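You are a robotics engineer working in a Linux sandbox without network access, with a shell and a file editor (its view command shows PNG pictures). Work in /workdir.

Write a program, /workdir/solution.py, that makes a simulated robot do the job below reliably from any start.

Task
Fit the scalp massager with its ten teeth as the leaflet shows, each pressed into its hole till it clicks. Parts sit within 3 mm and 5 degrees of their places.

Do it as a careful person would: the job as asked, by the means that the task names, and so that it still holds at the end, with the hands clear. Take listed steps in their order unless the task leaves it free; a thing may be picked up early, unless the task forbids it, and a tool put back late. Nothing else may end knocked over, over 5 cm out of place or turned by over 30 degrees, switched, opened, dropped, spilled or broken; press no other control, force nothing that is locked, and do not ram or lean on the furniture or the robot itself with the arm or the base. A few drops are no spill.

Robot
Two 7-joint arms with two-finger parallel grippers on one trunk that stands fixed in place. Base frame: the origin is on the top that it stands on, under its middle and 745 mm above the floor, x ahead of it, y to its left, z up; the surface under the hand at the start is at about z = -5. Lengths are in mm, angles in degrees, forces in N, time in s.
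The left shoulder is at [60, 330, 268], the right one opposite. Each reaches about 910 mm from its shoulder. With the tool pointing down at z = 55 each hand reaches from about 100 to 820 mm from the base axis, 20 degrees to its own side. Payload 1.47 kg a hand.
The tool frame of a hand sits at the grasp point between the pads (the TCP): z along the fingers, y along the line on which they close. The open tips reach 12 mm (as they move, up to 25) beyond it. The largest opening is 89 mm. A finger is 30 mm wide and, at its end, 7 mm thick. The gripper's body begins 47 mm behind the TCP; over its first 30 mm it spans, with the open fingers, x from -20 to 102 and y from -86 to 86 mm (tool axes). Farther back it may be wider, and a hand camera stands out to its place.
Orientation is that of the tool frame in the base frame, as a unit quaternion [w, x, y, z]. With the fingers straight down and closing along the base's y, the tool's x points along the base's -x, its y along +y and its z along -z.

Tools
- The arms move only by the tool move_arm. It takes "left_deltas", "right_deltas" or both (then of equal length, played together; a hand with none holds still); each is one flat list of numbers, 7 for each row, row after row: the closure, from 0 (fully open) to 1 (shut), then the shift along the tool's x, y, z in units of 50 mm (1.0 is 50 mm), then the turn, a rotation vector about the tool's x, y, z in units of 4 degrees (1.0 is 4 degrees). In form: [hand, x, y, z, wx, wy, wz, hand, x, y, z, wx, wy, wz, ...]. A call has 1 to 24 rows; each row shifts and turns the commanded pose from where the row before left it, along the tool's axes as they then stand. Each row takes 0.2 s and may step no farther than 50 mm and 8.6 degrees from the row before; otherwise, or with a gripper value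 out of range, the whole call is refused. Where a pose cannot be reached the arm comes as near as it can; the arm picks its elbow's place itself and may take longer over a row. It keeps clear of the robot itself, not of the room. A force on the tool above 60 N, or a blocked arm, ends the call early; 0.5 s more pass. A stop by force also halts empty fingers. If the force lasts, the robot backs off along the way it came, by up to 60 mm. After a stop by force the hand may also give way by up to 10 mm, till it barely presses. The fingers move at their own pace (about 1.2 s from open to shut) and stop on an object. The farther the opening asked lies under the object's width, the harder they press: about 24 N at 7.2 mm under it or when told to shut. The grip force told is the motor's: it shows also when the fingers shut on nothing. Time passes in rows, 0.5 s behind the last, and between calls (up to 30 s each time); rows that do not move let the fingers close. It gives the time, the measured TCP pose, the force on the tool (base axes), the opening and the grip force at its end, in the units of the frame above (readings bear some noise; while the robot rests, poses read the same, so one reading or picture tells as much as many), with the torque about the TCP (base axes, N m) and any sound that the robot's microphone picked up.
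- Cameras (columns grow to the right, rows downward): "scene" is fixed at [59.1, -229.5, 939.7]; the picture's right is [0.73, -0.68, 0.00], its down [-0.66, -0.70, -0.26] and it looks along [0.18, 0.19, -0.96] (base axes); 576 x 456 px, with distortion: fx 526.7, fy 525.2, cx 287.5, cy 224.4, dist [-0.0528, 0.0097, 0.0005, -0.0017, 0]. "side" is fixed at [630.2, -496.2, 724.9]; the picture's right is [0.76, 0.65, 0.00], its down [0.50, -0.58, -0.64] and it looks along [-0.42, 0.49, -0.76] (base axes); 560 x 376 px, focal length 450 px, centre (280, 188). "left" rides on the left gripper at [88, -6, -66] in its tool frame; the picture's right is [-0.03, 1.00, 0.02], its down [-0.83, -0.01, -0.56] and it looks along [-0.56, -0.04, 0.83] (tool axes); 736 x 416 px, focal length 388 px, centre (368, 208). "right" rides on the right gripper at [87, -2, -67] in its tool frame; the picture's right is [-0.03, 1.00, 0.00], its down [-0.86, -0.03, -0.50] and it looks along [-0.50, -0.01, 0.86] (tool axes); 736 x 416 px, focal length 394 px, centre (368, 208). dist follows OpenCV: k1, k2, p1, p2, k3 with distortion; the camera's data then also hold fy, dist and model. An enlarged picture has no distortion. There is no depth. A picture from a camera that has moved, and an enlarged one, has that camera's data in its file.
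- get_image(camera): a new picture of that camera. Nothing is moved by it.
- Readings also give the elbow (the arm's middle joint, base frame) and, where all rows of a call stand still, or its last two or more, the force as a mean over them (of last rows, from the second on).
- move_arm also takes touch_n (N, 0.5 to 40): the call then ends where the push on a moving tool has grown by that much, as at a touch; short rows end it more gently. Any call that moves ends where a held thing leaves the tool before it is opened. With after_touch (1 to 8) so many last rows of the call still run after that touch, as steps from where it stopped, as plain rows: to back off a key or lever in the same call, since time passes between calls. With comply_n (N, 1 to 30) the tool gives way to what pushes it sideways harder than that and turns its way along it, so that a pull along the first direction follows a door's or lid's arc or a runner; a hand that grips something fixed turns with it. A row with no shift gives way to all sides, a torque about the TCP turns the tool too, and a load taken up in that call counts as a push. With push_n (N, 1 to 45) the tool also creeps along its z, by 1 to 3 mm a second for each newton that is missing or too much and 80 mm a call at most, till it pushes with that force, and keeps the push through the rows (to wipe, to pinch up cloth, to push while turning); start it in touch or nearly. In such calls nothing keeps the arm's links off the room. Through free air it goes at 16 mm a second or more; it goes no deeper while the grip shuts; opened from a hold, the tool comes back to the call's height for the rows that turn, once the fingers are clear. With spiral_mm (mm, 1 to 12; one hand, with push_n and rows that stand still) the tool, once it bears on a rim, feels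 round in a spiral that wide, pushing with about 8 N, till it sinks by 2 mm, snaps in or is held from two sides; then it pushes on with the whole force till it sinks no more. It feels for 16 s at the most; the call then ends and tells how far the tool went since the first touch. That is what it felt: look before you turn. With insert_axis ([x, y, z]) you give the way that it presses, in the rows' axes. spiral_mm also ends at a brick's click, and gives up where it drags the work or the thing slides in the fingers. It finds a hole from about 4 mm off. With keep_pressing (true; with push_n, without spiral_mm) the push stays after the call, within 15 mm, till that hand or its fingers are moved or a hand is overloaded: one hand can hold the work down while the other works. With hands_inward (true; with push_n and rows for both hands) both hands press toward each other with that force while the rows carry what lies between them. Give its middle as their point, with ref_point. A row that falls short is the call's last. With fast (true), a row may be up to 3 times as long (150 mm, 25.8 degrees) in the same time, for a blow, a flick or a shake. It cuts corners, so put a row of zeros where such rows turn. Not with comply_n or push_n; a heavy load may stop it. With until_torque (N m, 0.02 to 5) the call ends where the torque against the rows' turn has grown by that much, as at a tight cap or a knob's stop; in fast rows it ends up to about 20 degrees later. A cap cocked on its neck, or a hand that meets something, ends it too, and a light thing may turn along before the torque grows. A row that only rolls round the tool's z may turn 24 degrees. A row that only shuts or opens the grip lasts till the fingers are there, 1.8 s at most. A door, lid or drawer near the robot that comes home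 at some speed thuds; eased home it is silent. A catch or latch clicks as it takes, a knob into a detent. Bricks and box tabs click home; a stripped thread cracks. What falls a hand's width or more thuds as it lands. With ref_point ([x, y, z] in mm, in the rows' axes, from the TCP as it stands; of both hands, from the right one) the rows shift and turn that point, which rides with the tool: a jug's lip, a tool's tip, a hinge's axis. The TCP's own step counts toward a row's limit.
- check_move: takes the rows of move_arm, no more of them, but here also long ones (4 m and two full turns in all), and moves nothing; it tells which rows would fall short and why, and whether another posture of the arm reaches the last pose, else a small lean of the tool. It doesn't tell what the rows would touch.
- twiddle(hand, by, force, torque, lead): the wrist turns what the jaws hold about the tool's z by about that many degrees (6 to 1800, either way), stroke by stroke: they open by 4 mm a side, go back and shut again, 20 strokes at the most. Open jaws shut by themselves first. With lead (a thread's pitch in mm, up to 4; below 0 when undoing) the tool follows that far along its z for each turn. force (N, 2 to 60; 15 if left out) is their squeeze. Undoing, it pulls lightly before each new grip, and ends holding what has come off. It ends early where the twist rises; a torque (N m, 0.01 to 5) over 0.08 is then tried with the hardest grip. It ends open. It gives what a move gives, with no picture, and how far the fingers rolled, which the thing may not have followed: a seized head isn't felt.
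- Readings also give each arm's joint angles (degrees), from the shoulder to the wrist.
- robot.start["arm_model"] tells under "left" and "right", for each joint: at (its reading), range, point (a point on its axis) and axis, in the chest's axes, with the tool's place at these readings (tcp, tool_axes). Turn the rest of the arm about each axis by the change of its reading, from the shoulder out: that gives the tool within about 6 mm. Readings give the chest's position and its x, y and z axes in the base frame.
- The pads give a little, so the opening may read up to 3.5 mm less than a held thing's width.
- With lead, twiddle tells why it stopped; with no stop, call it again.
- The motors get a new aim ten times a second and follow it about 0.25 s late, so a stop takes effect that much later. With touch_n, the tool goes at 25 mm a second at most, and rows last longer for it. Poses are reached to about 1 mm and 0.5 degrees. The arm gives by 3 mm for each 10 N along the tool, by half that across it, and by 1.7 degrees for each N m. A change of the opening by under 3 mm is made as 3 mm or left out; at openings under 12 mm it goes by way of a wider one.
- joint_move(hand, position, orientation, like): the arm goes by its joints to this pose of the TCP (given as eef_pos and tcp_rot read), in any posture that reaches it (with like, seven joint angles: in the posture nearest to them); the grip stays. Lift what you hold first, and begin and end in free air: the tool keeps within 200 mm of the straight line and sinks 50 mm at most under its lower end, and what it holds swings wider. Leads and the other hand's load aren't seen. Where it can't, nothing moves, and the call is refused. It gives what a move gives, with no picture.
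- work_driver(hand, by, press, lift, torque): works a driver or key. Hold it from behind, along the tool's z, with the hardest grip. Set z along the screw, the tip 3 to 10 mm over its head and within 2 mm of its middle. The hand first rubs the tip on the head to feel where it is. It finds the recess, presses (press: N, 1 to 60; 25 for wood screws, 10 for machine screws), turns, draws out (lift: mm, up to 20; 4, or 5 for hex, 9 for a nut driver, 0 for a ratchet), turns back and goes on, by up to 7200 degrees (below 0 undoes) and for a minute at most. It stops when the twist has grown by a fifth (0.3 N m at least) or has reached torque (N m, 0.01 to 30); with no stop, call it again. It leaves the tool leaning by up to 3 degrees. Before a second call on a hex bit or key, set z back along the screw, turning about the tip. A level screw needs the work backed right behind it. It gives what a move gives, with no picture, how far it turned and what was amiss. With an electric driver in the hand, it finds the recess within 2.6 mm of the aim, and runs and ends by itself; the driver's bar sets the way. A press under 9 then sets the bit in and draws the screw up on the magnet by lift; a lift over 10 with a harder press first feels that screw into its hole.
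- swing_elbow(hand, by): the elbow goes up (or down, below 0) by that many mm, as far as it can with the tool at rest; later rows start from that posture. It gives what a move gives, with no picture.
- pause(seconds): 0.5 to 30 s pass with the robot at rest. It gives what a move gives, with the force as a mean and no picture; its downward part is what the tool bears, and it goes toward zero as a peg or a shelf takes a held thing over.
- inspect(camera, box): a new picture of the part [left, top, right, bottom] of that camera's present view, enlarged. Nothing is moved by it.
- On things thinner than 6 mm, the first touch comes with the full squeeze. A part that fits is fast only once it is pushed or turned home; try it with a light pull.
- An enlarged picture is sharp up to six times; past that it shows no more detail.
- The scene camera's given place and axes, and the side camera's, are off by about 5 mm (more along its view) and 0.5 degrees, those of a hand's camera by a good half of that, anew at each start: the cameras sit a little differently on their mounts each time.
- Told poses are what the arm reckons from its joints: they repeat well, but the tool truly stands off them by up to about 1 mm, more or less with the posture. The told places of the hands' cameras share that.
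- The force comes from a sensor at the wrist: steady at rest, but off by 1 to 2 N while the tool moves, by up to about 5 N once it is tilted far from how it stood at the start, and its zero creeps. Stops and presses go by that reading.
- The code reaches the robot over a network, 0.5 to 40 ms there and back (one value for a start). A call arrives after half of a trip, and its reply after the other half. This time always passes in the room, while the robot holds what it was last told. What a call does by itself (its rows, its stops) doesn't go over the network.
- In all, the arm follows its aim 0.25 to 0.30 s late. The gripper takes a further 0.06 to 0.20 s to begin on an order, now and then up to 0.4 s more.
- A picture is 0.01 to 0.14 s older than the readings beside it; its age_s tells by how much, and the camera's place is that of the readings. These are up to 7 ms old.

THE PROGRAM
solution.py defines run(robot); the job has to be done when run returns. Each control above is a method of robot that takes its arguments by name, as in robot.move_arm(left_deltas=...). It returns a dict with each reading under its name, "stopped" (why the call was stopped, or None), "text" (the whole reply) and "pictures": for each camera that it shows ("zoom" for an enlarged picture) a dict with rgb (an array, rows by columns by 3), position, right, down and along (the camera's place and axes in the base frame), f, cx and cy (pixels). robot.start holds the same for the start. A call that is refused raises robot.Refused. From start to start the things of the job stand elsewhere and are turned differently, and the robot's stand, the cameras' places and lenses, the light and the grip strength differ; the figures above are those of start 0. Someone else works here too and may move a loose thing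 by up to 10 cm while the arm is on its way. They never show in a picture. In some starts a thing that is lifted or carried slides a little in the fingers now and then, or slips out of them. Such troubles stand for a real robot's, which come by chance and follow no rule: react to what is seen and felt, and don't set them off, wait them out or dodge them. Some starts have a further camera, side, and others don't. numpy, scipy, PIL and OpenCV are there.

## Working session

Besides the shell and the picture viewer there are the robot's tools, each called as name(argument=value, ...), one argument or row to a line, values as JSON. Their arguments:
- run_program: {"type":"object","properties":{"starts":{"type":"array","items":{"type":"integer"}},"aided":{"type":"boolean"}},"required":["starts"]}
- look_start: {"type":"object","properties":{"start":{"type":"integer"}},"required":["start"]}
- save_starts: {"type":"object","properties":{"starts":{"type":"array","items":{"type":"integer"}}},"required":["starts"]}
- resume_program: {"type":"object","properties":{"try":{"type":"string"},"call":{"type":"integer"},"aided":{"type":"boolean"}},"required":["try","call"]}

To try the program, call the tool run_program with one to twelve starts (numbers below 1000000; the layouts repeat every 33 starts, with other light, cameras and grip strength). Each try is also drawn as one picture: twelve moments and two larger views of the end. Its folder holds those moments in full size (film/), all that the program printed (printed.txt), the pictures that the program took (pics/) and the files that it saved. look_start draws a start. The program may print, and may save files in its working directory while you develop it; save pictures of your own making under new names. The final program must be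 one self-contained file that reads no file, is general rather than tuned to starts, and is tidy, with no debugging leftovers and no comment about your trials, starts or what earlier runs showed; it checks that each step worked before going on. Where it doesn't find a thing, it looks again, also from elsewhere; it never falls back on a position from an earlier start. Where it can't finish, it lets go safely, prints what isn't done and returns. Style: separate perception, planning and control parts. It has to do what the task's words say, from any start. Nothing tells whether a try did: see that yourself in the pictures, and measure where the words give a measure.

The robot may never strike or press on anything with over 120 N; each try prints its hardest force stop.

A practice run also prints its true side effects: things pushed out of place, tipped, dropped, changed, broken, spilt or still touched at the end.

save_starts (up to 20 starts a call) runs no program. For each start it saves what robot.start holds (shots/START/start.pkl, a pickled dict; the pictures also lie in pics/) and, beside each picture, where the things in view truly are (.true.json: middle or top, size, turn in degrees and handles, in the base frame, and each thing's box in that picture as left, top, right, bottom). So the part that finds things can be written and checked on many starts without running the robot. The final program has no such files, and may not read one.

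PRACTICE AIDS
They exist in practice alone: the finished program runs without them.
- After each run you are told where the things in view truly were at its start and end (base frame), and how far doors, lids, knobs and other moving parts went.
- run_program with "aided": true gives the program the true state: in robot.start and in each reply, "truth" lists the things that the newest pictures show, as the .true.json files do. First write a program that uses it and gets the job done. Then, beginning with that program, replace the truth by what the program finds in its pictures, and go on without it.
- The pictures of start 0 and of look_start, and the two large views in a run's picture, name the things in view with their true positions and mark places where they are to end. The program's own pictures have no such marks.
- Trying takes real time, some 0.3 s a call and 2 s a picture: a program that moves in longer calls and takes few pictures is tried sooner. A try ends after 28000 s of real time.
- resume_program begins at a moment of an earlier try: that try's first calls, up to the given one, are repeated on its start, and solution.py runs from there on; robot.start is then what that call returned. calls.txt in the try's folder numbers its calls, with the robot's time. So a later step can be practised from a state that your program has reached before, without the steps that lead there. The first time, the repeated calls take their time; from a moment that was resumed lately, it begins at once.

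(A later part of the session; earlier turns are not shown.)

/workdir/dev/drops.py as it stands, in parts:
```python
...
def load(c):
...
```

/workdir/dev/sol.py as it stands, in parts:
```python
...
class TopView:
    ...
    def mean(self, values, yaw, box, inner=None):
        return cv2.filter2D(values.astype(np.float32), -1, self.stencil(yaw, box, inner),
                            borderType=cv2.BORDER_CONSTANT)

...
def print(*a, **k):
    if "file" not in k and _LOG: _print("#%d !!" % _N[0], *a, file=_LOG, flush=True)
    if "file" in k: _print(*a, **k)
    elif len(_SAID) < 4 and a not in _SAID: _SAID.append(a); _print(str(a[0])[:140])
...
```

```bash
cd /workdir; cat src/10_models.py | sed -n 1,200p; cat > dev/t62.py <<'E'
import glob,re,numpy as np
out={}
for f in sorted(glob.glob('/workdir/runs/0[123]*/log.txt')):
    t=open(f).read(); s=f.split('start')[1].split('/')[0]
    top=[float(x) for x in re.findall(r'top True \[\S+ \S+ (\S+)\]',t)]; dep=[float(x) for x in re.findall(r' depth (\S+)',t)]; tou=[float(x) for x in re.findall(r' touch (\S+)',t)]
    if len(top)>4 and tou: out[s]=(np.median(top),np.median(dep),np.median(tou))
R=np.array(list(out.values())); print(len(R),R.mean(0),R.std(0),R.min(0),R.max(0))
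print({k:np.round(v,1).tolist() for k,v in out.items() if abs(v[2]-R[:,2].mean())>1.5})
E
python dev/t62.py
```

```text
# ======================================================================
# Models of the things (at their nominal size) and of the hand
# ======================================================================

# A tooth's frame sits at the tip of its peg, with z toward its round top.
TOOTH_LENGTH = {"short": 39.0, "medium": 47.0, "long": 55.0}
TOOTH_RADIUS = 5.0
TOOTH_TAPER = 1.2
PEG_LENGTH = 9.0
FREE_DEPTH = 6.5        # a peg slides in about this far before it has to be pressed

# The massager's frame sits in the middle of its top, with x toward the handle.
# The rows are named as in the leaflet's figures, where the handle is on the right.
MASSAGER_HEIGHT = 16.0
MAT_HEIGHT = 4.0
LEAFLET_STEPS = [
    ("short", [("far", 3), ("near", 3)]),
    ("medium", [("far", 2), ("far", 4)]),
    ("medium", [("near", 2), ("near", 4)]),
    ("long", [("far", 1), ("far", 5)]),
    ("long", [("near", 1), ("near", 5)]),
]

# A rack's frame sits in the middle of its top, with x along its long side.
RACK_HEIGHT = 19.0

# The leaflet's frame sits in the middle of its lower edge, with y up the page.
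LEAFLET_SLOPE = 60.0
LEAFLET_BOX = ((-212, 0, -170), (212, 305, 0))
LEAFLET_FIGURES = np.array([(-155, 188, 0), (-45, 168, 0), (54, 163, 0), (163, 175, 0),
                            (-155, 44, 0), (-53, 47, 0), (50, 62, 0), (146, 63, 0)], float)

# Each arm's column stands on a plate, whose frame sits under the shoulder.
PLATE_BOX = ((-88, -66, -15), (82, 66, 0))

FINGER_HALF_WIDTH = 15.7
FINGER_THICKNESS = 7.0
FULL_OPENING = 89.0
PICK_OPENING = 24.0
RELEASE_OPENING = 14.5
PAD_GIVE = 0.7


def tooth_solids(kind):
    top = TOOTH_LENGTH[kind]
    return [rings([(0, 2.0), (1.5, 3.5), (PEG_LENGTH, 3.5)]),
            rings([(PEG_LENGTH, 5.23), (top - 2.8, 4.55), (top - 1.6, 4.3), (top - 0.7, 3.65),
                   (top - 0.2, 2.9), (top, 2.0)])]


def massager_solids():
    """Head and handle: slabs with rounded edges."""
    head = [(-105.2, 12.5), (-104.7, 16), (-103.2, 19.2), (-101, 21.7), (-98, 23.7), (-95, 24.7),
            (-92, 25), (6, 25), (10, 24.5), (14, 23), (30, 14.2), (37, 12.5)]
    handle = [(30, 12.2), (85, 15.3), (92, 14.3), (99, 11), (103.5, 6.5), (105.2, 2)]
    solids = []
    for half in (head, handle):
        ring = np.array(half + [(x, -y) for x, y in half[::-1]], float)
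        way = unit(np.roll(ring, -1, 0) - ring) + unit(ring - np.roll(ring, 1, 0))
        inward = unit(way)[:, ::-1] * [1, -1]
        levels = [(0, 4), (-0.3, 2.5), (-1.2, 1.2), (-2.5, 0.3), (-4, 0), (-12, 0), (-13.5, 0.3),
                  (-14.8, 1.2), (-16, 4)]
        solids.append(np.vstack([np.c_[ring + inset * inward, np.full(len(ring), z)]
                                 for z, inset in levels]))
    return solids


def tip_reach(opening):
    """How far the finger tips stand beyond the TCP; they swing on 55 mm links."""
    sideways = opening / 2 - 8.9
    return math.sqrt(55.0 ** 2 - sideways ** 2) - 30.1


def hand_boxes(opening):
    """Boxes round the hand in the tool frame; the first four are the fingers."""
    tip, half, wide = tip_reach(opening), opening / 2, FINGER_HALF_WIDTH
    boxes = []
    for thick, low, high in ((FINGER_THICKNESS, tip - 18, tip), (12.5, tip - 50, tip - 18)):
        boxes += [((-wide, half, low), (wide, half + thick, high)),
                  ((-wide, -half - thick, low), (wide, -half, high))]
    knuckle, body = half + 36, 51 + 0.4 * opening
    return np.array(boxes + [
        ((-20, -knuckle, -50), (20, knuckle, tip - 47)), ((-20, -body, -105), (20, body, -47)),
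        ((-39, -52, -150), (39, 52, -68)), ((-45, -45, -200), (45, 45, -150)),
        ((70, -22, -92), (106, 22, -47)), ((35, -12, -112), (90, 12, -66))])


@dataclass(eq=False)
class Tooth:
    kind: str
    frame: Frame

    @property
    def length(self):
        return TOOTH_LENGTH[self.kind] * self.frame.scale

    def below_top(self, depth):
        return self.frame.origin + (self.length - depth) * self.frame.axis

    @property
    def middle(self):
        return self.below_top(self.length / 2)

    @property
    def flat(self):
        return abs(self.frame.axis[2]) < 0.1

    @property
    def erect(self):
        return self.frame.axis[2] > 0.98

    def solids(self):
        return [self.frame.out(solid) for solid in tooth_solids(self.kind)]

    def balls(self):
        """The tooth as a chain of spheres (x, y, z, radius)."""
        top = TOOTH_LENGTH[self.kind]
        height = np.linspace(3.5, top - 3.8, 12)
        radius = np.interp(height, [8, 12, top], [3.5, 5.2, 4.6]) * self.frame.scale
        return np.c_[self.frame.out(height[:, None] * UP), radius]


@dataclass(eq=False)
class Holder:
    """The massager or a rack: a block with holes, some of which hold a tooth."""
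    frame: Frame
    filled: dict = field(default_factory=dict)
    holes, bore, boxes, body = {}, 0.0, [], []

    def mouth(self, hole):
        return self.frame.out(self.holes[hole])

    def seated(self, hole, kind=None):
        """The tooth that stands, or would stand, in a hole."""
        seat = self.frame.carry(Frame(self.holes[hole] - PEG_LENGTH * UP))
        return Tooth(kind or self.filled[hole], seat)

    def teeth(self):
        return [self.seated(hole) for hole in self.filled]

    def corners(self):
        return [self.frame.out(corners(box)) for box in self.boxes]


class Massager(Holder):
    holes = {(row, i + 1): np.array([first + 19.0 * i, y, 0.0])
             for row, first, y in (("far", -79.1, 12.5), ("near", -88.6, -12.5)) for i in range(5)}
    bore = 3.68
    boxes = [((-105, -25, -16), (25, 25, 0)), ((25, -16, -16), (106, 16, 0))]
    body = massager_solids()


class Rack(Holder):
    holes = dict(enumerate(np.array([(-48, 20, 0), (0, 20, 0), (48, 20, 0), (-24, -20, 0), (24, -20, 0)])))
    bore = 4.15
    boxes = [((-61.8, -35.8, -13), (61.8, 35.8, 0)), ((-65, -40, -18), (65, 40, -13))]
    body = [corners(box) for box in boxes]


@dataclass
class Scene:
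    """What is known of the things on the table."""
    table: float = -5.0
    scale: float = 1.0
    work: Frame = None      # where the massager lay at first
    massager: Holder = None
    mat: tuple = None
    leaflet: Frame = None
    racks: list = field(default_factory=list)
    loose: list = field(default_factory=list)
    plates: list = field(default_factory=list)

    def holders(self):
        return ([self.massager] if self.massager else []) + self.racks

    def teeth(self, without=None):
        teeth = self.loose + [tooth for holder in self.holders() for tooth in holder.teeth()]
        return [t for t in teeth
                if without is None or np.linalg.norm(t.middle - without.middle) > 6]

    def blocks(self):
        """(frame, box) of all that a tooth may lie on."""
        blocks = [(holder.frame, box) for holder in self.holders() for box in holder.boxes]
        return blocks + ([self.mat] if self.mat else []) + [(plate, PLATE_BOX) for plate in self.plates]

    def ground(self, point):
        """Height of the surface under a point."""
        height = self.table
        for frame, (low, high) in self.blocks():
            local = frame.into(point)
            if np.all(local[:2] > low[:2]) and np.all(local[:2] < high[:2]):
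                height = max(height, frame.out(high)[2])
        return height

    def lying(self, kind, middle, yaw):
        """A tooth that lies flat on what is under that point, with its top toward the yaw."""
        axis = heading(yaw, -TOOTH_TAPER)
        middle = np.r_[middle[:2], self.ground(middle) + TOOTH_RADIUS * self.scale]
        return Tooth(kind, Frame.along(middle - axis * TOOTH_LENGTH[kind] * self.scale / 2, axis, self.scale))

54 [ 1.17362037  7.85859259 -0.65564815] [0.65299195 0.82386295 0.86835795] [-0.123  3.714 -2.5  ] [2.95 9.1  1.34]
{'0': [0.1, 8.4, -2.5], '29': [3.0, 6.9, 1.3], '74': [2.8, 8.1, 0.9], '181': [0.6, 7.6, -2.4]}
```

```bash
cd /workdir; sed -n 52,211p src/40_measure.py; grep -n "def spot_loose_teeth" -A32 src/30_find.py | cut -d- -f2-
```

```text
def fit_tooth(view, tooth, free, mask):
    solids, contrast = tooth_solids(tooth.kind), TOOTH_CONTRAST[tooth.kind]
    return fit_outline(lambda frame: [silhouette(view, frame, solids, 0.6, contrast, mask)], tooth.frame, free)


def tooth_contours(view, kind, contrast, mask, stride, frame):
    """A tooth's outline as peg, top and sides; the ends count most, as they fix it lengthwise."""
    whole = silhouette(view, frame, tooth_solids(kind), 0.3, contrast, mask)
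    peg, top = whole.points[:, 2] < PEG_LENGTH + 1, whole.points[:, 2] > TOOTH_LENGTH[kind] - 3
    return [whole.part(peg), whole.part(top), whole.part(~peg & ~top & (np.arange(len(peg)) % stride == 0))]


def pivots(tooth, point, turns):
    """Freedoms that turn a tooth about a point other than its tip."""
    return np.array([[*np.cross(np.radians(turn), tooth.frame.origin - point), *turn, 0]
                     for turn in turns])


def fit_lying_tooth(view, tooth, slack, others=()):
    """Fit a tooth that lies flat, trying its peg at either end."""
    half_turn = Frame(tooth.middle, rotation(180 * UP)).carry(Frame(-tooth.middle))
    fits = []
    for guess in (tooth, Tooth(tooth.kind, half_turn.carry(tooth.frame))):
        free = np.vstack([freedoms([*slack * LEVEL, 0.4 * UP]),
                          pivots(guess, guess.middle, [2.5 * slack * UP])])
        fits.append(fit_tooth(view, guess, free, hidden(view, others)))
    return max(fits, key=lambda fit: fit.support)


def fit_held_tooth(view, held, pinch):
    """Fit a tooth between the pads; its ends tell if it has slid or swung about the pinch."""
    y, pinch = view.tool.axes[:, 1], view.tool.out(pinch)
    outline = partial(tooth_contours, view, held.kind, ANY_COLOUR, view.blocked, 8)
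    best, best_score = None, 0.0
    for swing, slack in [(0, 0.7)] + [(swing, 2.7) for swing in (0, -8, 8, -17, 17, -28, 28, -42, 42)]:
        trust = 1 / (0.87 + 0.18 * slack + abs(swing) / 40)
        if best_score > 0.85 * trust:
            break
        swung = Frame(pinch, rotation(swing * y)).carry(Frame(-pinch)).carry(view.tool)
        guess = Tooth(held.kind, swung.carry(held.frame))
        across = np.cross(guess.frame.axis, y)
        free = np.vstack([freedoms([slack * guess.frame.axis, 0.4 * across, 0.4 * y]),
                          pivots(guess, pinch, [0.7 * slack ** 2 * y, 0.5 * across])])
        fit = fit_outline(outline, guess.frame, free, 200)
        score = trust * (fit.parts[0] + 0.1) * (fit.parts[1] + 0.2)
        if score > best_score:
            best, best_score = fit, score
    return best


def median_tints(view, points):
    pixels = view.project(points)
    pixels = pixels[view.sees(pixels)]
    return np.median(np.array(tints(view.sample(pixels[None])[0])), 1) if len(pixels) > 4 else None


def fit_top(view, holder, hole, kind, slack):
    """Fit a holder by the round top of a tooth in one hole, or by the rim of the empty hole."""
    at = holder.holes[hole]

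    def outline(frame):
        if kind is None:
            return [silhouette(view, frame, [rings([(0, holder.bore)], at)], 0.5, DARKER, view.blocked)]
        whole = silhouette(view, frame, [tooth_solids(kind)[1] + at - PEG_LENGTH * UP], 0.4,
                           ANY_COLOUR, view.blocked)
        return [whole.part(whole.points[:, 2] > TOOTH_LENGTH[kind] - PEG_LENGTH - 2.7)]

    return fit_outline(outline, holder.frame, freedoms(slack * LEVEL), int(30 * slack))


def read_hole(view, holder, hole, slack):
    """What a hole holds, by shape and colour: evidence, kind of tooth or None, and the holder's place."""
    fits = {kind: fit_top(view, holder, hole, kind, slack) for kind in (*TOOTH_LENGTH, None)}
    evidence = {kind: fit.support for kind, fit in fits.items()}
    wood = median_tints(view, holder.frame.out(np.vstack([rings([(0, 9)], at) for at in holder.holes.values()])))
    above = median_tints(view, holder.frame.out(rings([(z, 1.5) for z in range(12, 27, 2)], holder.holes[hole])))
    if wood is not None and above is not None:
        red, _, light = above - wood
        redness, darkness = ramp(red, 0.12, 0.3), ramp(light, -0.4, -0.75)
        evidence["medium"] += 0.5 * redness
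        evidence["long"] += 0.5 * (1 - redness) * darkness
        for kind in ("short", None):
            evidence[kind] += 0.3 * (1 - redness) * (1 - darkness)
    kind = max(evidence, key=evidence.get)
    return evidence[kind], kind, fits[kind].frame.origin


def read_rack(view, frame, slack):
    """The evidence for each hole, and the rack as its holes and teeth place and fill it."""
    evidence, kinds, places = zip(*[read_hole(view, Rack(frame), slot, slack) for slot in Rack.holes])
    filled = {slot: kind for slot, kind in enumerate(kinds)
              if kind and evidence[slot] > (0.8 if kind == "short" else 0.45)}
    return evidence, Rack(Frame.flat(*np.median(places, 0), frame.yaw, frame.scale), filled)


def identify_rack(view, guess, others=()):
    """The rack near a rough frame, with its teeth; None if it does not show clearly."""
    frame = fit_holder([view], Rack(guess), freedoms(3 * LEVEL, [3 * UP]), others, holes=False).frame
    frames = [Frame.flat(*place, frame.yaw + turn, frame.scale) for turn in (0, 180)
              for place in (guess.origin, *frame.out([(-5, 0, 0), (0, 0, 0), (5, 0, 0)]))]
    _, rack = max((read_rack(view, frame, 2.5) for frame in frames), key=lambda read: sum(read[0]))
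    for slack in (1.5, 0.8):
        fit = fit_holder([view], rack, freedoms(0.7 * np.eye(3), [1.5 * UP]), others)
        evidence, rack = read_rack(view, fit.frame, slack)
    note("rack", rack.frame.origin, list(rack.filled.items()), fit.parts, evidence)
    return rack if np.median(evidence) > 0.9 and fit.support > 0.35 else None


def tooth_likeness(kind, colours, seen, pixels_per_mm):
    """For each pixel, how much its colour is that of a tooth: red, dark grey or pale wood."""
    red, yellow, light = tints(colours)
    if kind == "medium":
        return ramp(red, 0.25, 0.45) * ramp(red - yellow, 0.05, 0.25)

    def against(background):
        return light - cv2.medianBlur(np.uint8(40 * background), 2 * int(25 * pixels_per_mm) + 1) / 40

    if kind == "short":
        return (ramp(red + yellow, 0.1, 0.24) * ramp(yellow, 0.03, 0.1) * ramp(red, 0.38, 0.26)
                * ramp(against(light), -0.6, -0.3))
    table = seen & (np.hypot(red, yellow) < 0.15)
    shade = against(np.where(table, light, np.median(light[table] if table.any() else light)))
    return ramp(shade, -0.3, -0.7) * ramp(red, -0.25, -0.1) * ramp(red + yellow + 0.5 * shade, 0.25, 0.0)


def spot_loose_teeth(view, scene, centre, kind):
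    """Rough places of teeth of one kind that lie about, the likeliest first."""
    radius = TOOTH_RADIUS * scene.scale
    half = TOOTH_LENGTH[kind] * scene.scale / 2
    top = TopView(view, [centre[0], centre[1], scene.table + radius], 300, 1.25)
    known = leaflet_solids(scene) + [solid for tooth in scene.teeth() for solid in tooth.solids()]
    if kind == "short":
        known += [holder.frame.out(solid) for holder in scene.holders() for solid in holder.body]
    if kind == "long":
        known += [plate.out(corners(PLATE_BOX)) for plate in scene.plates] + [MAST_FOOT]
    free = view.sees(top.pixels, view.cover(known, 1) | view.blocked)
    likeness = tooth_likeness(kind, top.colours, free, 1 / top.step) * free
    around = [((-half, 8), (half, 13)), ((-half, -13), (half, -8)),
              ((half + 3, -4), (half + 10, 4)), ((-half - 10, -4), (-half - 3, 4))]

    def score_at(yaw):
        outside = [top.mean(likeness, yaw, box) for box in around]
        return (top.mean(likeness, yaw, ((1 - half, -3.8), (half - 1, 3.8)))
                - 0.5 * np.max(outside, 0) - 0.5 * np.mean(outside, 0))

    rises = [*scene.scale * np.array([MASSAGER_HEIGHT + MAT_HEIGHT, RACK_HEIGHT, MAT_HEIGHT, 0]), -scene.table]
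    teeth = []
    for score, point, yaw in top.peaks(score_at, np.arange(0, 180, 7.5), 5, half - 7):
        sight = view.camera.origin - point
        for rise in sorted(rises, reverse=True):
            middle = point + sight * rise / sight[2]
            if scene.ground(middle) > scene.table + rise - 2:
                break
        if score > 0.3:
            axis = heading(yaw, -1.2)
            note("candidate", kind, score, middle, yaw)
            teeth.append(Tooth(kind, Frame.along(middle - half * axis, axis, scene.scale)))
    return teeth
```

```bash
cd /workdir; grep -v "  check\|posture\|  F \|felt\|fingers\|candidate\|  arms" runs/033_start248/log.txt | awk -F'[# ]' '$2>95 && $2<420' | cut -c1-190 | head -120
```

```text
#96 touch 0.587 [-0.2 0.3 0.7]
#98 grip 8.8 9.8 [-0.5 0.4 0.2] [-0.544 -0.209 1.6]
#99 option Option left 0.723 [208.6 87.4 44.5 139.2 20.4 23.8] None  
#103 held [0.826 0.391 45.5] [0.091 0.023 -0.178] [-0.132 0.094 0.081] 0.846 115
#104 sight [far 3] [190.5 101.4 12.5] [-0.255 -0.835 1.08] [0.737 0.918] 281
#106 held [0.88 0.393 45.5] [0.054 0.001 -0.026] [-0.08 0.058 0.049] 0.81 114
#107 sight [far 3] [190.7 101.3 12.6] [0.179 -0.029 0.096] [0.822 0.914] 246
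#110 depth 6.8 [0.284 0.182]
#112 option Option right 0.6 [190.7 101.3 66.2 300.0 0 0] 0  
#113 park left 9.8 0.209 [-100.5 771.6 240.0 290.0]
#124 sight [far 3] [190.5 101.8 11.8] [-0.229 0.493 -0.796] [0.39 0.861 0.539] 272
#126 top True [0.213 0.275 2.9]
#131   heard snap
#133 option Drag left 15.3 [270.1 302.5 65.7 180.0 0 12.0] 24.0 [0 0 21.8] True
#133 park right 3.7 0.031 [389.6 -53.7 320.0 -140.0]
#149 sight 2 [264.8 302.1 11.1] [-0.828 -0.368 0.716] [0.906 0.808] 160
#152 grip 9.1 9.8 [0.1 0.7 0.2] [-0.276 0.285 -0.525]
#153 dragged [32.3 4.7 0.4] [-0.2 0.8 0.2]
#156 sight 2 [296.1 306.9 11.1] [-0.907 0.099 -0.022] [0.596 0.62] 159
#156 option Nudge left 12.9 [156.1 353.2 22.1 -15.4 -50.1 13.8] 0  
#163 option Nudge left 12.9 [156.1 353.2 22.1 164.6 -50.1 13.8] 0  
#169 option Nudge left 13.8 [166.0 345.9 22.1 -37.4 -41.3 31.6] 0  
#173 lying [[152.3 339.5 -2.9] -105.1 0.777 118]
#176 touch -0.642 [0.2 0.6 -0.4]
#178 nudged -1.2 [8.3 -1.9 -0.742] [7.7 -2.1 0] [0.4 0.6 2.9]
#182 confirm [[157.6 338.0 -3.0] -106.5 0.779 114]
#182 option Pick left 10.6 [161.7 349.7 21.6 66.5 -36.7 15.9] 17.0 [-12.0 0 21.8] False
#188 option Nudge left 19.1 [164.4 349.1 22.2 303.5 -28.7 43.4] 0  
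#194 option Nudge left 19.0 [158.8 351.4 22.2 321.5 -40.7 32.4] 0  
#200 option Pick left 10.6 [161.7 349.7 21.6 66.5 -36.7 15.9] 17.0 [-12.0 0 21.8] False
#206 option Nudge left 19.1 [164.4 349.1 22.2 303.5 -28.7 43.4] 0  
#212 option Nudge left 19.0 [158.8 351.4 22.2 321.5 -40.7 32.4] 0  
#218 stuck 
#218 !! At hole 3 of the near row: no short tooth is in reach.
#218 option Pick left 10.6 [161.7 349.7 21.6 66.5 -36.7 15.9] 17.0 [-12.0 0 21.8] False
#224 option Pick right 17.4 [208.4 325.2 58.6 150.0 6.0 10.4] 24.0 [0 0 21.8] True
#224 park left 11.3 3.0 [-346.8 564.9 240.0 450.0]
#230 park left 11.3 3.0 [-346.8 564.9 390.0 450.0]
#236 park left 11.3 3.9 [-299.8 632.0 240.0 380.0]
#242 park left 11.3 3.1 [-346.8 564.9 320.0 390.0]
#249 park left 11.3 3.0 [-346.8 564.9 240.0 450.0]
#258 sight 0 [203.1 328.0 10.5] [-1.3 0.533 -0.59] [0.669 0.605] 78
#261 grip 9.1 9.8 [-0.2 0.5 0.4] [0.536 -0.296 -0.485]
#262 option Option right 1.05 [84.7 -90.3 59.3 214.8 -7.0 10.1] None  
#268 held [7.0 0.35 55.0] [0.139 0.298 -0.572] [-0.445 0.254 0.097] 0.849 110
#269 sight 0 [80.7 -92.6 9.8] [0.279 0.61 -0.05] [0.835 0.861 0.436] 122
#271 held [7.1 0.349 55.0] [0.112 -0.001 -0.068] [-0.084 0.128 0.018] 0.84 110
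#272 sight 0 [80.3 -92.6 10.3] [-0.451 -0.027 0.454] [0.802 0.799 0.604] 116
#274 depth 7.9 [-0.304 -0.131]
#276 option Pick left 10.1 [161.7 349.7 21.6 66.5 -36.7 15.9] 17.0 [-12.0 0 21.8] False
#282 option Pick right 17.0 [220.8 281.5 58.0 315.0 8.5 8.5] 24.0 [0 0 21.8] True
#282 park left 6.7 4.9 [336.6 0.501 390.0 250.0]
#292 sight 3 [218.7 284.4 10.2] [1.1 -0.278 -0.305] [0.287 0 0.753] 60
#295 grip 9.1 9.8 [0 0 0.5] [0.89 -0.186 -0.279]
#296 option Option right 2.4 [100.6 -131.8 59.9 34.9 -6.8 10.0] None  
#296 park left 8.5 6.6 [380.2 329.9 390.0 300.0]
#300   stopped stopped in row 21 (right hand): the arm was blocked (forearm on something outside); the commanded pose is now the measured one
#301 !! At hole 3 of the near row: the right arm was stopped on its way (stopped in row 21 (right hand): the arm was blocked (forearm on something outside); the commanded pose is now the mea
#301 option Option right 2.8 [93.1 -131.2 59.9 124.9 -10.0 -6.8] None  
#303   stopped stopped in row 4 (right hand): the arm was blocked (forearm on something outside); the commanded pose is now the measured one
#304 !! At hole 3 of the near row: the right arm was stopped on its way (stopped in row 4 (right hand): the arm was blocked (forearm on something outside); the commanded pose is now the meas
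#304 option Option right 2.7 [98.3 -130.3 59.9 64.9 -10.9 5.3] None  
#307 held [-6.3 -0.346 55.0] [0.299 0.337 -0.806] [0.414 0.371 0.09] 0.917 97
#308 sight 3 [96.6 -133.5 10.2] [0.015 1.8 -0.1] [0.903 0.804 0.573] 127
#310 held [-6.2 -0.327 55.1] [0.069 0.019 0.001] [0.026 0.095 0.006] 0.922 97
#311 sight 3 [96.8 -133.3 10.4] [0.288 0.203 0.172] [0.85 0.872 0.654] 124
#313 depth 8.0 [0.086 0.922]
#315 option Nudge left 11.7 [169.6 345.8 22.2 163.5 -49.9 14.7] 0  
#322 lying [[156.1 338.8 -2.6] -106.4 0.787 132]
#325 touch -0.821 [0 0.7 -1.1]
#327 nudged -1.2 [7.9 -2.2 -1.12] [7.7 -2.3 0] [-0.1 0.6 2.9]
#331 confirm [[161.1 337.3 -2.5] -107.3 0.812 131]
#331 option Pick left 9.0 [164.8 349.1 22.0 72.7 -38.2 11.9] 24.0 [-12.0 0 21.7] False
#337 option Pick left 17.0 [259.7 316.8 64.1 180.0 0 24.0] 24.0 [0 0 21.8] True
#341 sight 1 [249.6 316.7 10.4] [-1.2 -0.13 0.17] [0.766 0.845 0.657] 211
#344 grip 9.1 9.8 [0 0.2 -0.1] [-0.351 -0.095 0.228]
#345 option Option left 4.0 [262.1 85.1 22.8 255.0 46.1 -12.5] None  
#345 park right 4.8 0.023 [304.5 -419.0 320.0 -80.0]
#362 confirm [[270.3 115.3 -3.4] -105.1 0.865 212]
#362 option Pick left 9.0 [164.8 349.1 22.0 72.7 -38.2 11.9] 24.0 [-12.0 0 21.7] False
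#368 option Nudge right 19.4 [180.0 366.5 19.4 -107.3 23.3 24.2] 0  
#369 park left 9.8 3.0 [434.4 263.9 390.0 290.0]
#375 lying [[160.1 337.9 -2.5] -107.7 0.876 24]
#378 touch 0.81 [0 -0.5 1.4]
#380 nudged 1.2 [-5.7 -17.0 1.7] [-7.8 -24.8 0] [-0.1 -0.3 0.5]
#384 confirm [[155.1 320.5 -3.2] 73.3 0.641 13]
#384 option Option left 1.05 [188.5 294.5 235.3 300.0 13.0 7.5] None  
#384 park right 8.0 0.049 [351.3 -85.8 390.0 -140.0]
#391 confirm [[158.8 325.2 -3.2] -103.9 0.942 150]
#391 option Pick right 17.0 [264.0 273.4 66.2 210.0 0 0] 24.0 [0 0 21.8] True
#391 park left 8.7 0.932 [-299.8 632.0 240.0 440.0]
#402 sight 4 [263.0 273.9 9.9] [-1.02 0.569 -0.463] [0.781 0.808 0.396] 135
#405 grip 9.1 9.8 [0.1 -0.2 0.7] [0.048 -0.039 -0.591]
#406 option Option right 10.3 [232.4 -121.6 15.1 270.0 72.3 0.162] None  
#411 !! At hole 3 of the near row: the right arm fell short of its goal.
#411 option Option right 9.9 [232.4 -121.6 15.1 270.0 72.3 0.162] None  
#417 option Option right 20.9 [219.8 -188.9 15.1 270.0 72.3 0.162] None  
```

```bash
cd /workdir; L=runs/033_start248/log.txt; grep -v "  check\|posture\|  F \|felt\|fingers\|candidate\|  arms\|park\|held\|sight\|touch" $L | awk -F'[# ]' '$2>=420 && $2<800' | cut -c1-130 | head -60; echo; grep "  check" $L | awk -F'[# ]' '($2>156 && $2<189) || ($2>224 && $2<232) || ($2>331 && $2<338)' | cut -c1-170; python - <<'E'
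import pickle
c,_=pickle.load(open('/workdir/runs/033_start248/calls.pkl','rb'))
for n in (183,184,225,332):
    print(n,len(list(c[n][1].values())[0])//7,c[n][2]['text'][:420])
for n in (181,299,300,303): print(n,c[n][0],c[n][2].get('left_eef_pos'),c[n][2].get('left_joint angles'),c[n][2].get('right_eef_pos'),c[n][2].get('right_joint angles'),c[n][2].get('right_elbow'))
E
```

```text
#423 option Option right 21.2 [239.5 -193.1 15.1 255.0 69.9 -18.6] None  
#426 option Option right 19.9 [226.1 -155.3 15.1 270.0 72.3 0.162] None  
#432 option Option right 22.4 [213.5 -222.6 15.1 270.0 72.3 0.162] None  
#446 confirm [[210.2 -186.6 -3.3] -91.5 0.66 216]
#446 option Pick right 9.3 [167.1 323.1 18.5 -13.9 12.5 50.5] 48.2 [-11.8 0 20.1] False
#456 option Nudge right 15.4 [175.9 355.5 19.4 76.1 21.8 25.5] 0  
#468 elbow right -54.8 354.1
#470 elbow right -94.4 350.9
#472 elbow right -103.8 122.9
#479 lying [[157.0 325.1 -2.5] -103.8 0.838 149]
#484 nudged 1.2 [-0.855 -4.3 1.15] [-4.8 -19.4 0] [-0.4 0 0.8]
#488 confirm [[155.8 322.5 -3.1] -103.8 0.621 152]
#488 option Pick right 9.3 [164.1 320.4 18.6 -13.8 12.4 50.5] 48.2 [-11.8 0 20.1] False
#498 option Nudge left 14.8 [167.5 318.1 24.9 126.2 -23.0 31.5] 0  
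#512 lying [[158.0 324.7 -2.5] -103.8 0.84 151]
#517 nudged -1.2 [9.1 -1.5 -0.727] [7.8 -1.9 0] [0.4 0 3.9]
#521 confirm [[162.5 323.6 -2.7] -105.7 0.8 150]
#521 option Pick right 9.2 [170.8 321.3 19.0 -15.7 14.1 50.1] 48.2 [-11.8 0 20.1] False
#527 option Nudge left 12.9 [162.5 288.8 19.4 254.3 -6.3 32.9] 0  
#533 option Nudge left 12.9 [162.5 288.8 19.4 74.3 -6.3 32.9] 0  
#539 option Nudge right 14.5 [162.5 288.8 19.4 254.3 -6.3 32.9] 0  
#550 lying [[161.8 323.4 -2.1] -105.1 0.818 118]
#557 confirm [[161.3 323.3 -2.7] -105.1 0.853 124]
#557 option Pick right 9.2 [169.6 321.1 19.0 -15.1 13.6 50.2] 48.2 [-11.8 0 20.1] False
#568 option Nudge right 14.7 [179.1 353.2 19.4 74.9 22.3 25.0] 0  
#578 lying [[161.7 323.7 -2.1] -105.0 0.834 147]
#583 nudged 1.2 [-5.0 -19.9 0.944] [-5.2 -19.3 0] [-0.5 -0.3 0.7]
#587 confirm [[156.5 303.5 -3.2] -101.9 0.555 167]
#587 option Option right 1.4 [232.2 228.3 214.6 300.0 26.0 15.0] None  
#596 confirm [[158.3 310.7 -3.2] -101.9 0.942 151]
#596 option Pick right 9.3 [166.7 308.9 18.5 -11.9 10.8 50.9] 48.2 [-11.8 0 20.1] False
#601 lying [[157.6 308.8 -2.7] -102.1 0.816 151]
#606 grip 37.4 38.2 [-0.6 -0.2 0.8] [-0.631 -0.232 3.0]
#607 option Option right 5.5 [67.5 125.7 21.5 45.0 -37.4 35.8] None  
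#618 confirm [[61.4 118.9 -2.8] -44.6 0.814 151]
#618 option Pick left 3.4 [77.5 103.1 18.2 -44.6 42.1 42.7] 24.0 [-13.0 0 20.1] True
#630 lying [[62.7 118.9 -2.5] -44.3 0.881 164]
#636 grip 8.8 9.8 [0.8 0.1 0.2] [-0.098 -0.258 2.4]
#637 option Option left 0.974 [164.1 91.9 46.7 79.4 30.9 -5.6] None  
#650 depth 7.3 [0.153 -0.743]
#652 option Option right 0.828 [169.5 115.3 66.5 15.0 0 0] 0  
#664 top True [0.605 0.479 2.3]
#668   heard snap
#670 option Pick left 1.6 [126.6 -99.1 58.9 225.0 -8.5 8.5] 24.0 [5.0 0 21.8] True
#683 grip 8.8 9.8 [0.6 0.2 -0.3] [0.1 0.045 -0.474]
#684 option Option left 0.799 [196.8 120.2 62.8 77.6 12.0 -2.5] None  
#694 depth 7.1 [0.577 -0.247]
#696 option Option right 0.683 [197.7 118.7 74.4 0 0 0] 0  
#706 top True [0.331 0.437 2.4]
#711   heard snap
#713 option Pick left 1.5 [144.3 -139.5 58.6 240.0 -10.4 6.0] 24.0 [0 0 21.8] True
#726 grip 9.1 9.8 [0.3 0.3 -0.4] [0.765 -0.565 1.04]
#727 option Option left 0.864 [187.2 79.8 63.2 77.5 11.6 -2.6] None  
#737 depth 7.4 [0.523 -0.161]
#739 option Option right 0.493 [190.0 82.6 74.3 0 0 0] 0  
#746 top True [0.409 1.4 1.9]
#751   heard snap
#753 option Pick left 2.1 [88.5 -89.4 57.4 195.0 -6.2 23.2] 24.0 [0 0 21.8] True
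#764 grip 9.1 9.8 [0.6 0.4 -0.2] [0.213 0.046 0.019]
#765 option Option left 0.839 [174.0 125.7 61.3 77.2 23.8 -5.6] None  

#158   check left hand would fall short: row 14 (row 14: the arm would meet the robot's body; short by 30.0 mm and 0.0 degrees; another posture of the arm reaches 
#159   check left hand would fall short: row 14 (row 14: the arm would meet the robot's body; short by 30.0 mm and 0.0 degrees; another posture of the arm reaches 
#160   check left hand would fall short: row 15 (row 15: the arm would meet the robot's body; short by 29.0 mm and 0.0 degrees; another posture of the arm reaches 
#161   check left hand would fall short: row 15 (row 15: the arm would meet the robot's body; short by 29.0 mm and 0.0 degrees; another posture of the arm reaches 
#162   check left hand would fall short: row 16 (row 16: the arm would meet the robot's body; short by 30.0 mm and 0.0 degrees; another posture of the arm reaches 
#163   check left hand would fall short: row 19 (row 19: the arm would meet the robot's body; short by 29.0 mm and 0.0 degrees; another posture of the arm reaches 
#164   check left hand would fall short: row 6 (row 6: the arm would meet the robot's body; short by 29.0 mm and 0.0 degrees; another posture of the arm reaches th
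#165   check left hand would fall short: row 6 (row 6: the arm would meet the robot's body; short by 29.0 mm and 0.0 degrees; another posture of the arm reaches th
#166   check left hand would fall short: row 7 (row 7: the arm would meet the robot's body; short by 29.0 mm and 0.0 degrees; another posture of the arm reaches th
#167   check left hand would fall short: row 9 (row 9: the arm would meet the robot's body; short by 30.0 mm and 0.0 degrees; another posture of the arm reaches th
#168   check left hand would fall short: row 14 (row 14: the arm would meet the robot's body; short by 29.0 mm and 0.0 degrees; another posture of the arm reaches 
#169   check left hand would fall short: row 20 (row 20: the arm would meet the robot's body; short by 29.0 mm and 0.0 degrees; another posture of the arm reaches 
#183   check left hand would fall short: row 1, 2, 3, 4, 5, 6, 7, 8, 9, 10, 11, 12, 13, 14, 15, 16, 17, 18, 19, 20, 21 (row 1: the arm would meet the robot's body;
#184   check left hand would fall short: row 1, 2, 3, 4, 5, 6, 7, 8, 9, 10, 11, 12, 13, 14, 15, 16, 17, 18, 19, 20, 21 (row 1: the arm would meet the robot's body;
#185   check left hand would fall short: row 1, 2, 3, 4, 5, 6, 7, 8, 9, 10, 11, 12, 13, 14, 15, 16, 17, 18, 19, 20, 21, 22, 23, 24 (row 1: the arm would meet the r
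#186   check left hand would fall short: row 1, 23 (row 1: the arm would meet the robot's body; short by 50.0 mm and 1.0 degrees; no clear posture reaches the last
#187   check left hand would fall short: row 1, 20 (row 1: the arm would meet the robot's body; short by 50.0 mm and 1.0 degrees; no clear posture reaches the last
#188   check left hand would fall short: row 1, 24 (row 1: the arm would meet the robot's body; short by 50.0 mm and 1.0 degrees; no clear posture reaches the last
#225   check left hand would fall short: row 1 (row 1: the arm would meet the robot's body; short by 30.0 mm and 0.0 degrees; another posture of the arm reaches th
#226   check left hand would fall short: row 1 (row 1: the arm would meet the robot's body; short by 60.0 mm and 0.0 degrees; another posture of the arm reaches th
#227   check left hand would fall short: row 1, 2 (row 1: the arm would meet the robot's body; short by 60.0 mm and 0.0 degrees; another posture of the arm reaches
#228   check left hand would fall short: row 1 (row 1: the arm would meet the robot's body; short by 50.0 mm and 1.0 degrees; another posture of the arm reaches th
#229   check left hand would fall short: row 1 (row 1: the arm would meet the robot's body; short by 50.0 mm and 1.0 degrees; another posture of the arm reaches th
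#230   check left hand would fall short: row 1 (row 1: the arm would meet the robot's body; short by 50.0 mm and 1.0 degrees; another posture of the arm reaches th
#231   check left hand would fall short: row 1 (row 1: the arm would meet the robot's body; short by 30.0 mm and 0.0 degrees; another posture of the arm reaches th
#332   check left hand would fall short: row 8 (row 8: the arm would meet the robot's body; short by 15.0 mm and 0.0 degrees; no clear posture reaches the last pos
#333   check left hand would fall short: row 8 (row 8: the arm would meet the robot's body; short by 15.0 mm and 0.0 degrees; no clear posture reaches the last pos
#334   check left hand would fall short: row 9 (row 9: the arm would meet the robot's body; short by 15.0 mm and 0.0 degrees; no clear posture reaches the last pos
#335   check left hand would fall short: row 14 (row 14: the arm would meet the robot's body; short by 15.0 mm and 0.0 degrees; no clear posture reaches the last p
#336   check left hand would fall short: row 24 (row 24: the arm would meet the robot's body; short by 15.0 mm and 0.0 degrees; no clear posture reaches the last p
#337   check left hand would fall short: row 20 (row 20: the arm would meet the robot's body; short by 15.0 mm and 0.0 degrees; no clear posture reaches the last p
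183 21 left hand would fall short: row 1, 2, 3, 4, 5, 6, 7, 8, 9, 10, 11, 12, 13, 14, 15, 16, 17, 18, 19, 20, 21 (row 1: the arm would meet the robot's body; short by 60.0 mm and 0.0 degrees; no clear posture reaches the last pose from here; it does with the tool turned by [-14.0, 6.0, 0.0] degrees about the base axes)
184 21 left hand would fall short: row 1, 2, 3, 4, 5, 6, 7, 8, 9, 10, 11, 12, 13, 14, 15, 16, 17, 18, 19, 20, 21 (row 1: the arm would meet the robot's body; short by 60.0 mm and 0.0 degrees; no clear posture reaches the last pose from here; it does with the tool turned by [-13.0, -3.0, 7.0] degrees about the base axes)
225 17 left hand would fall short: row 1 (row 1: the arm would meet the robot's body; short by 30.0 mm and 0.0 degrees; another posture of the arm reaches the last pose)
332 8 left hand would fall short: row 8 (row 8: the arm would meet the robot's body; short by 15.0 mm and 0.0 degrees; no clear posture reaches the last pose from here; it does with the tool turned by [-14.0, 5.0, 0.0] degrees about the base axes)
181 move_arm [169.0, 342.5, 40.6] [-67.8, 2.6, 32.1, 161.5, 14.0, 67.4, 96.4] [389.7, -53.8, 320.0] [50.2, -9.8, -9.4, 112.2, -1.6, 77.4, 1.5] [67.1, -335.0, 566.1]
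299 check_move None None None None None
300 move_arm [380.8, 329.3, 389.5] [29.0, -31.4, -19.7, 117.1, -10.0, 92.7, 131.0] [104.4, -124.9, 300.9] [72.6, -46.1, -2.1, 141.3, 5.7, 94.1, -142.3] [10.0, -497.0, 509.0]
303 move_arm [380.9, 329.3, 389.5] [29.0, -31.4, -19.7, 117.1, -10.0, 92.7, 131.0] [102.9, -123.4, 295.3] [69.9, -46.0, 0.4, 142.1, 6.8, 93.5, -133.6] [-0.1, -493.1, 508.9]
```

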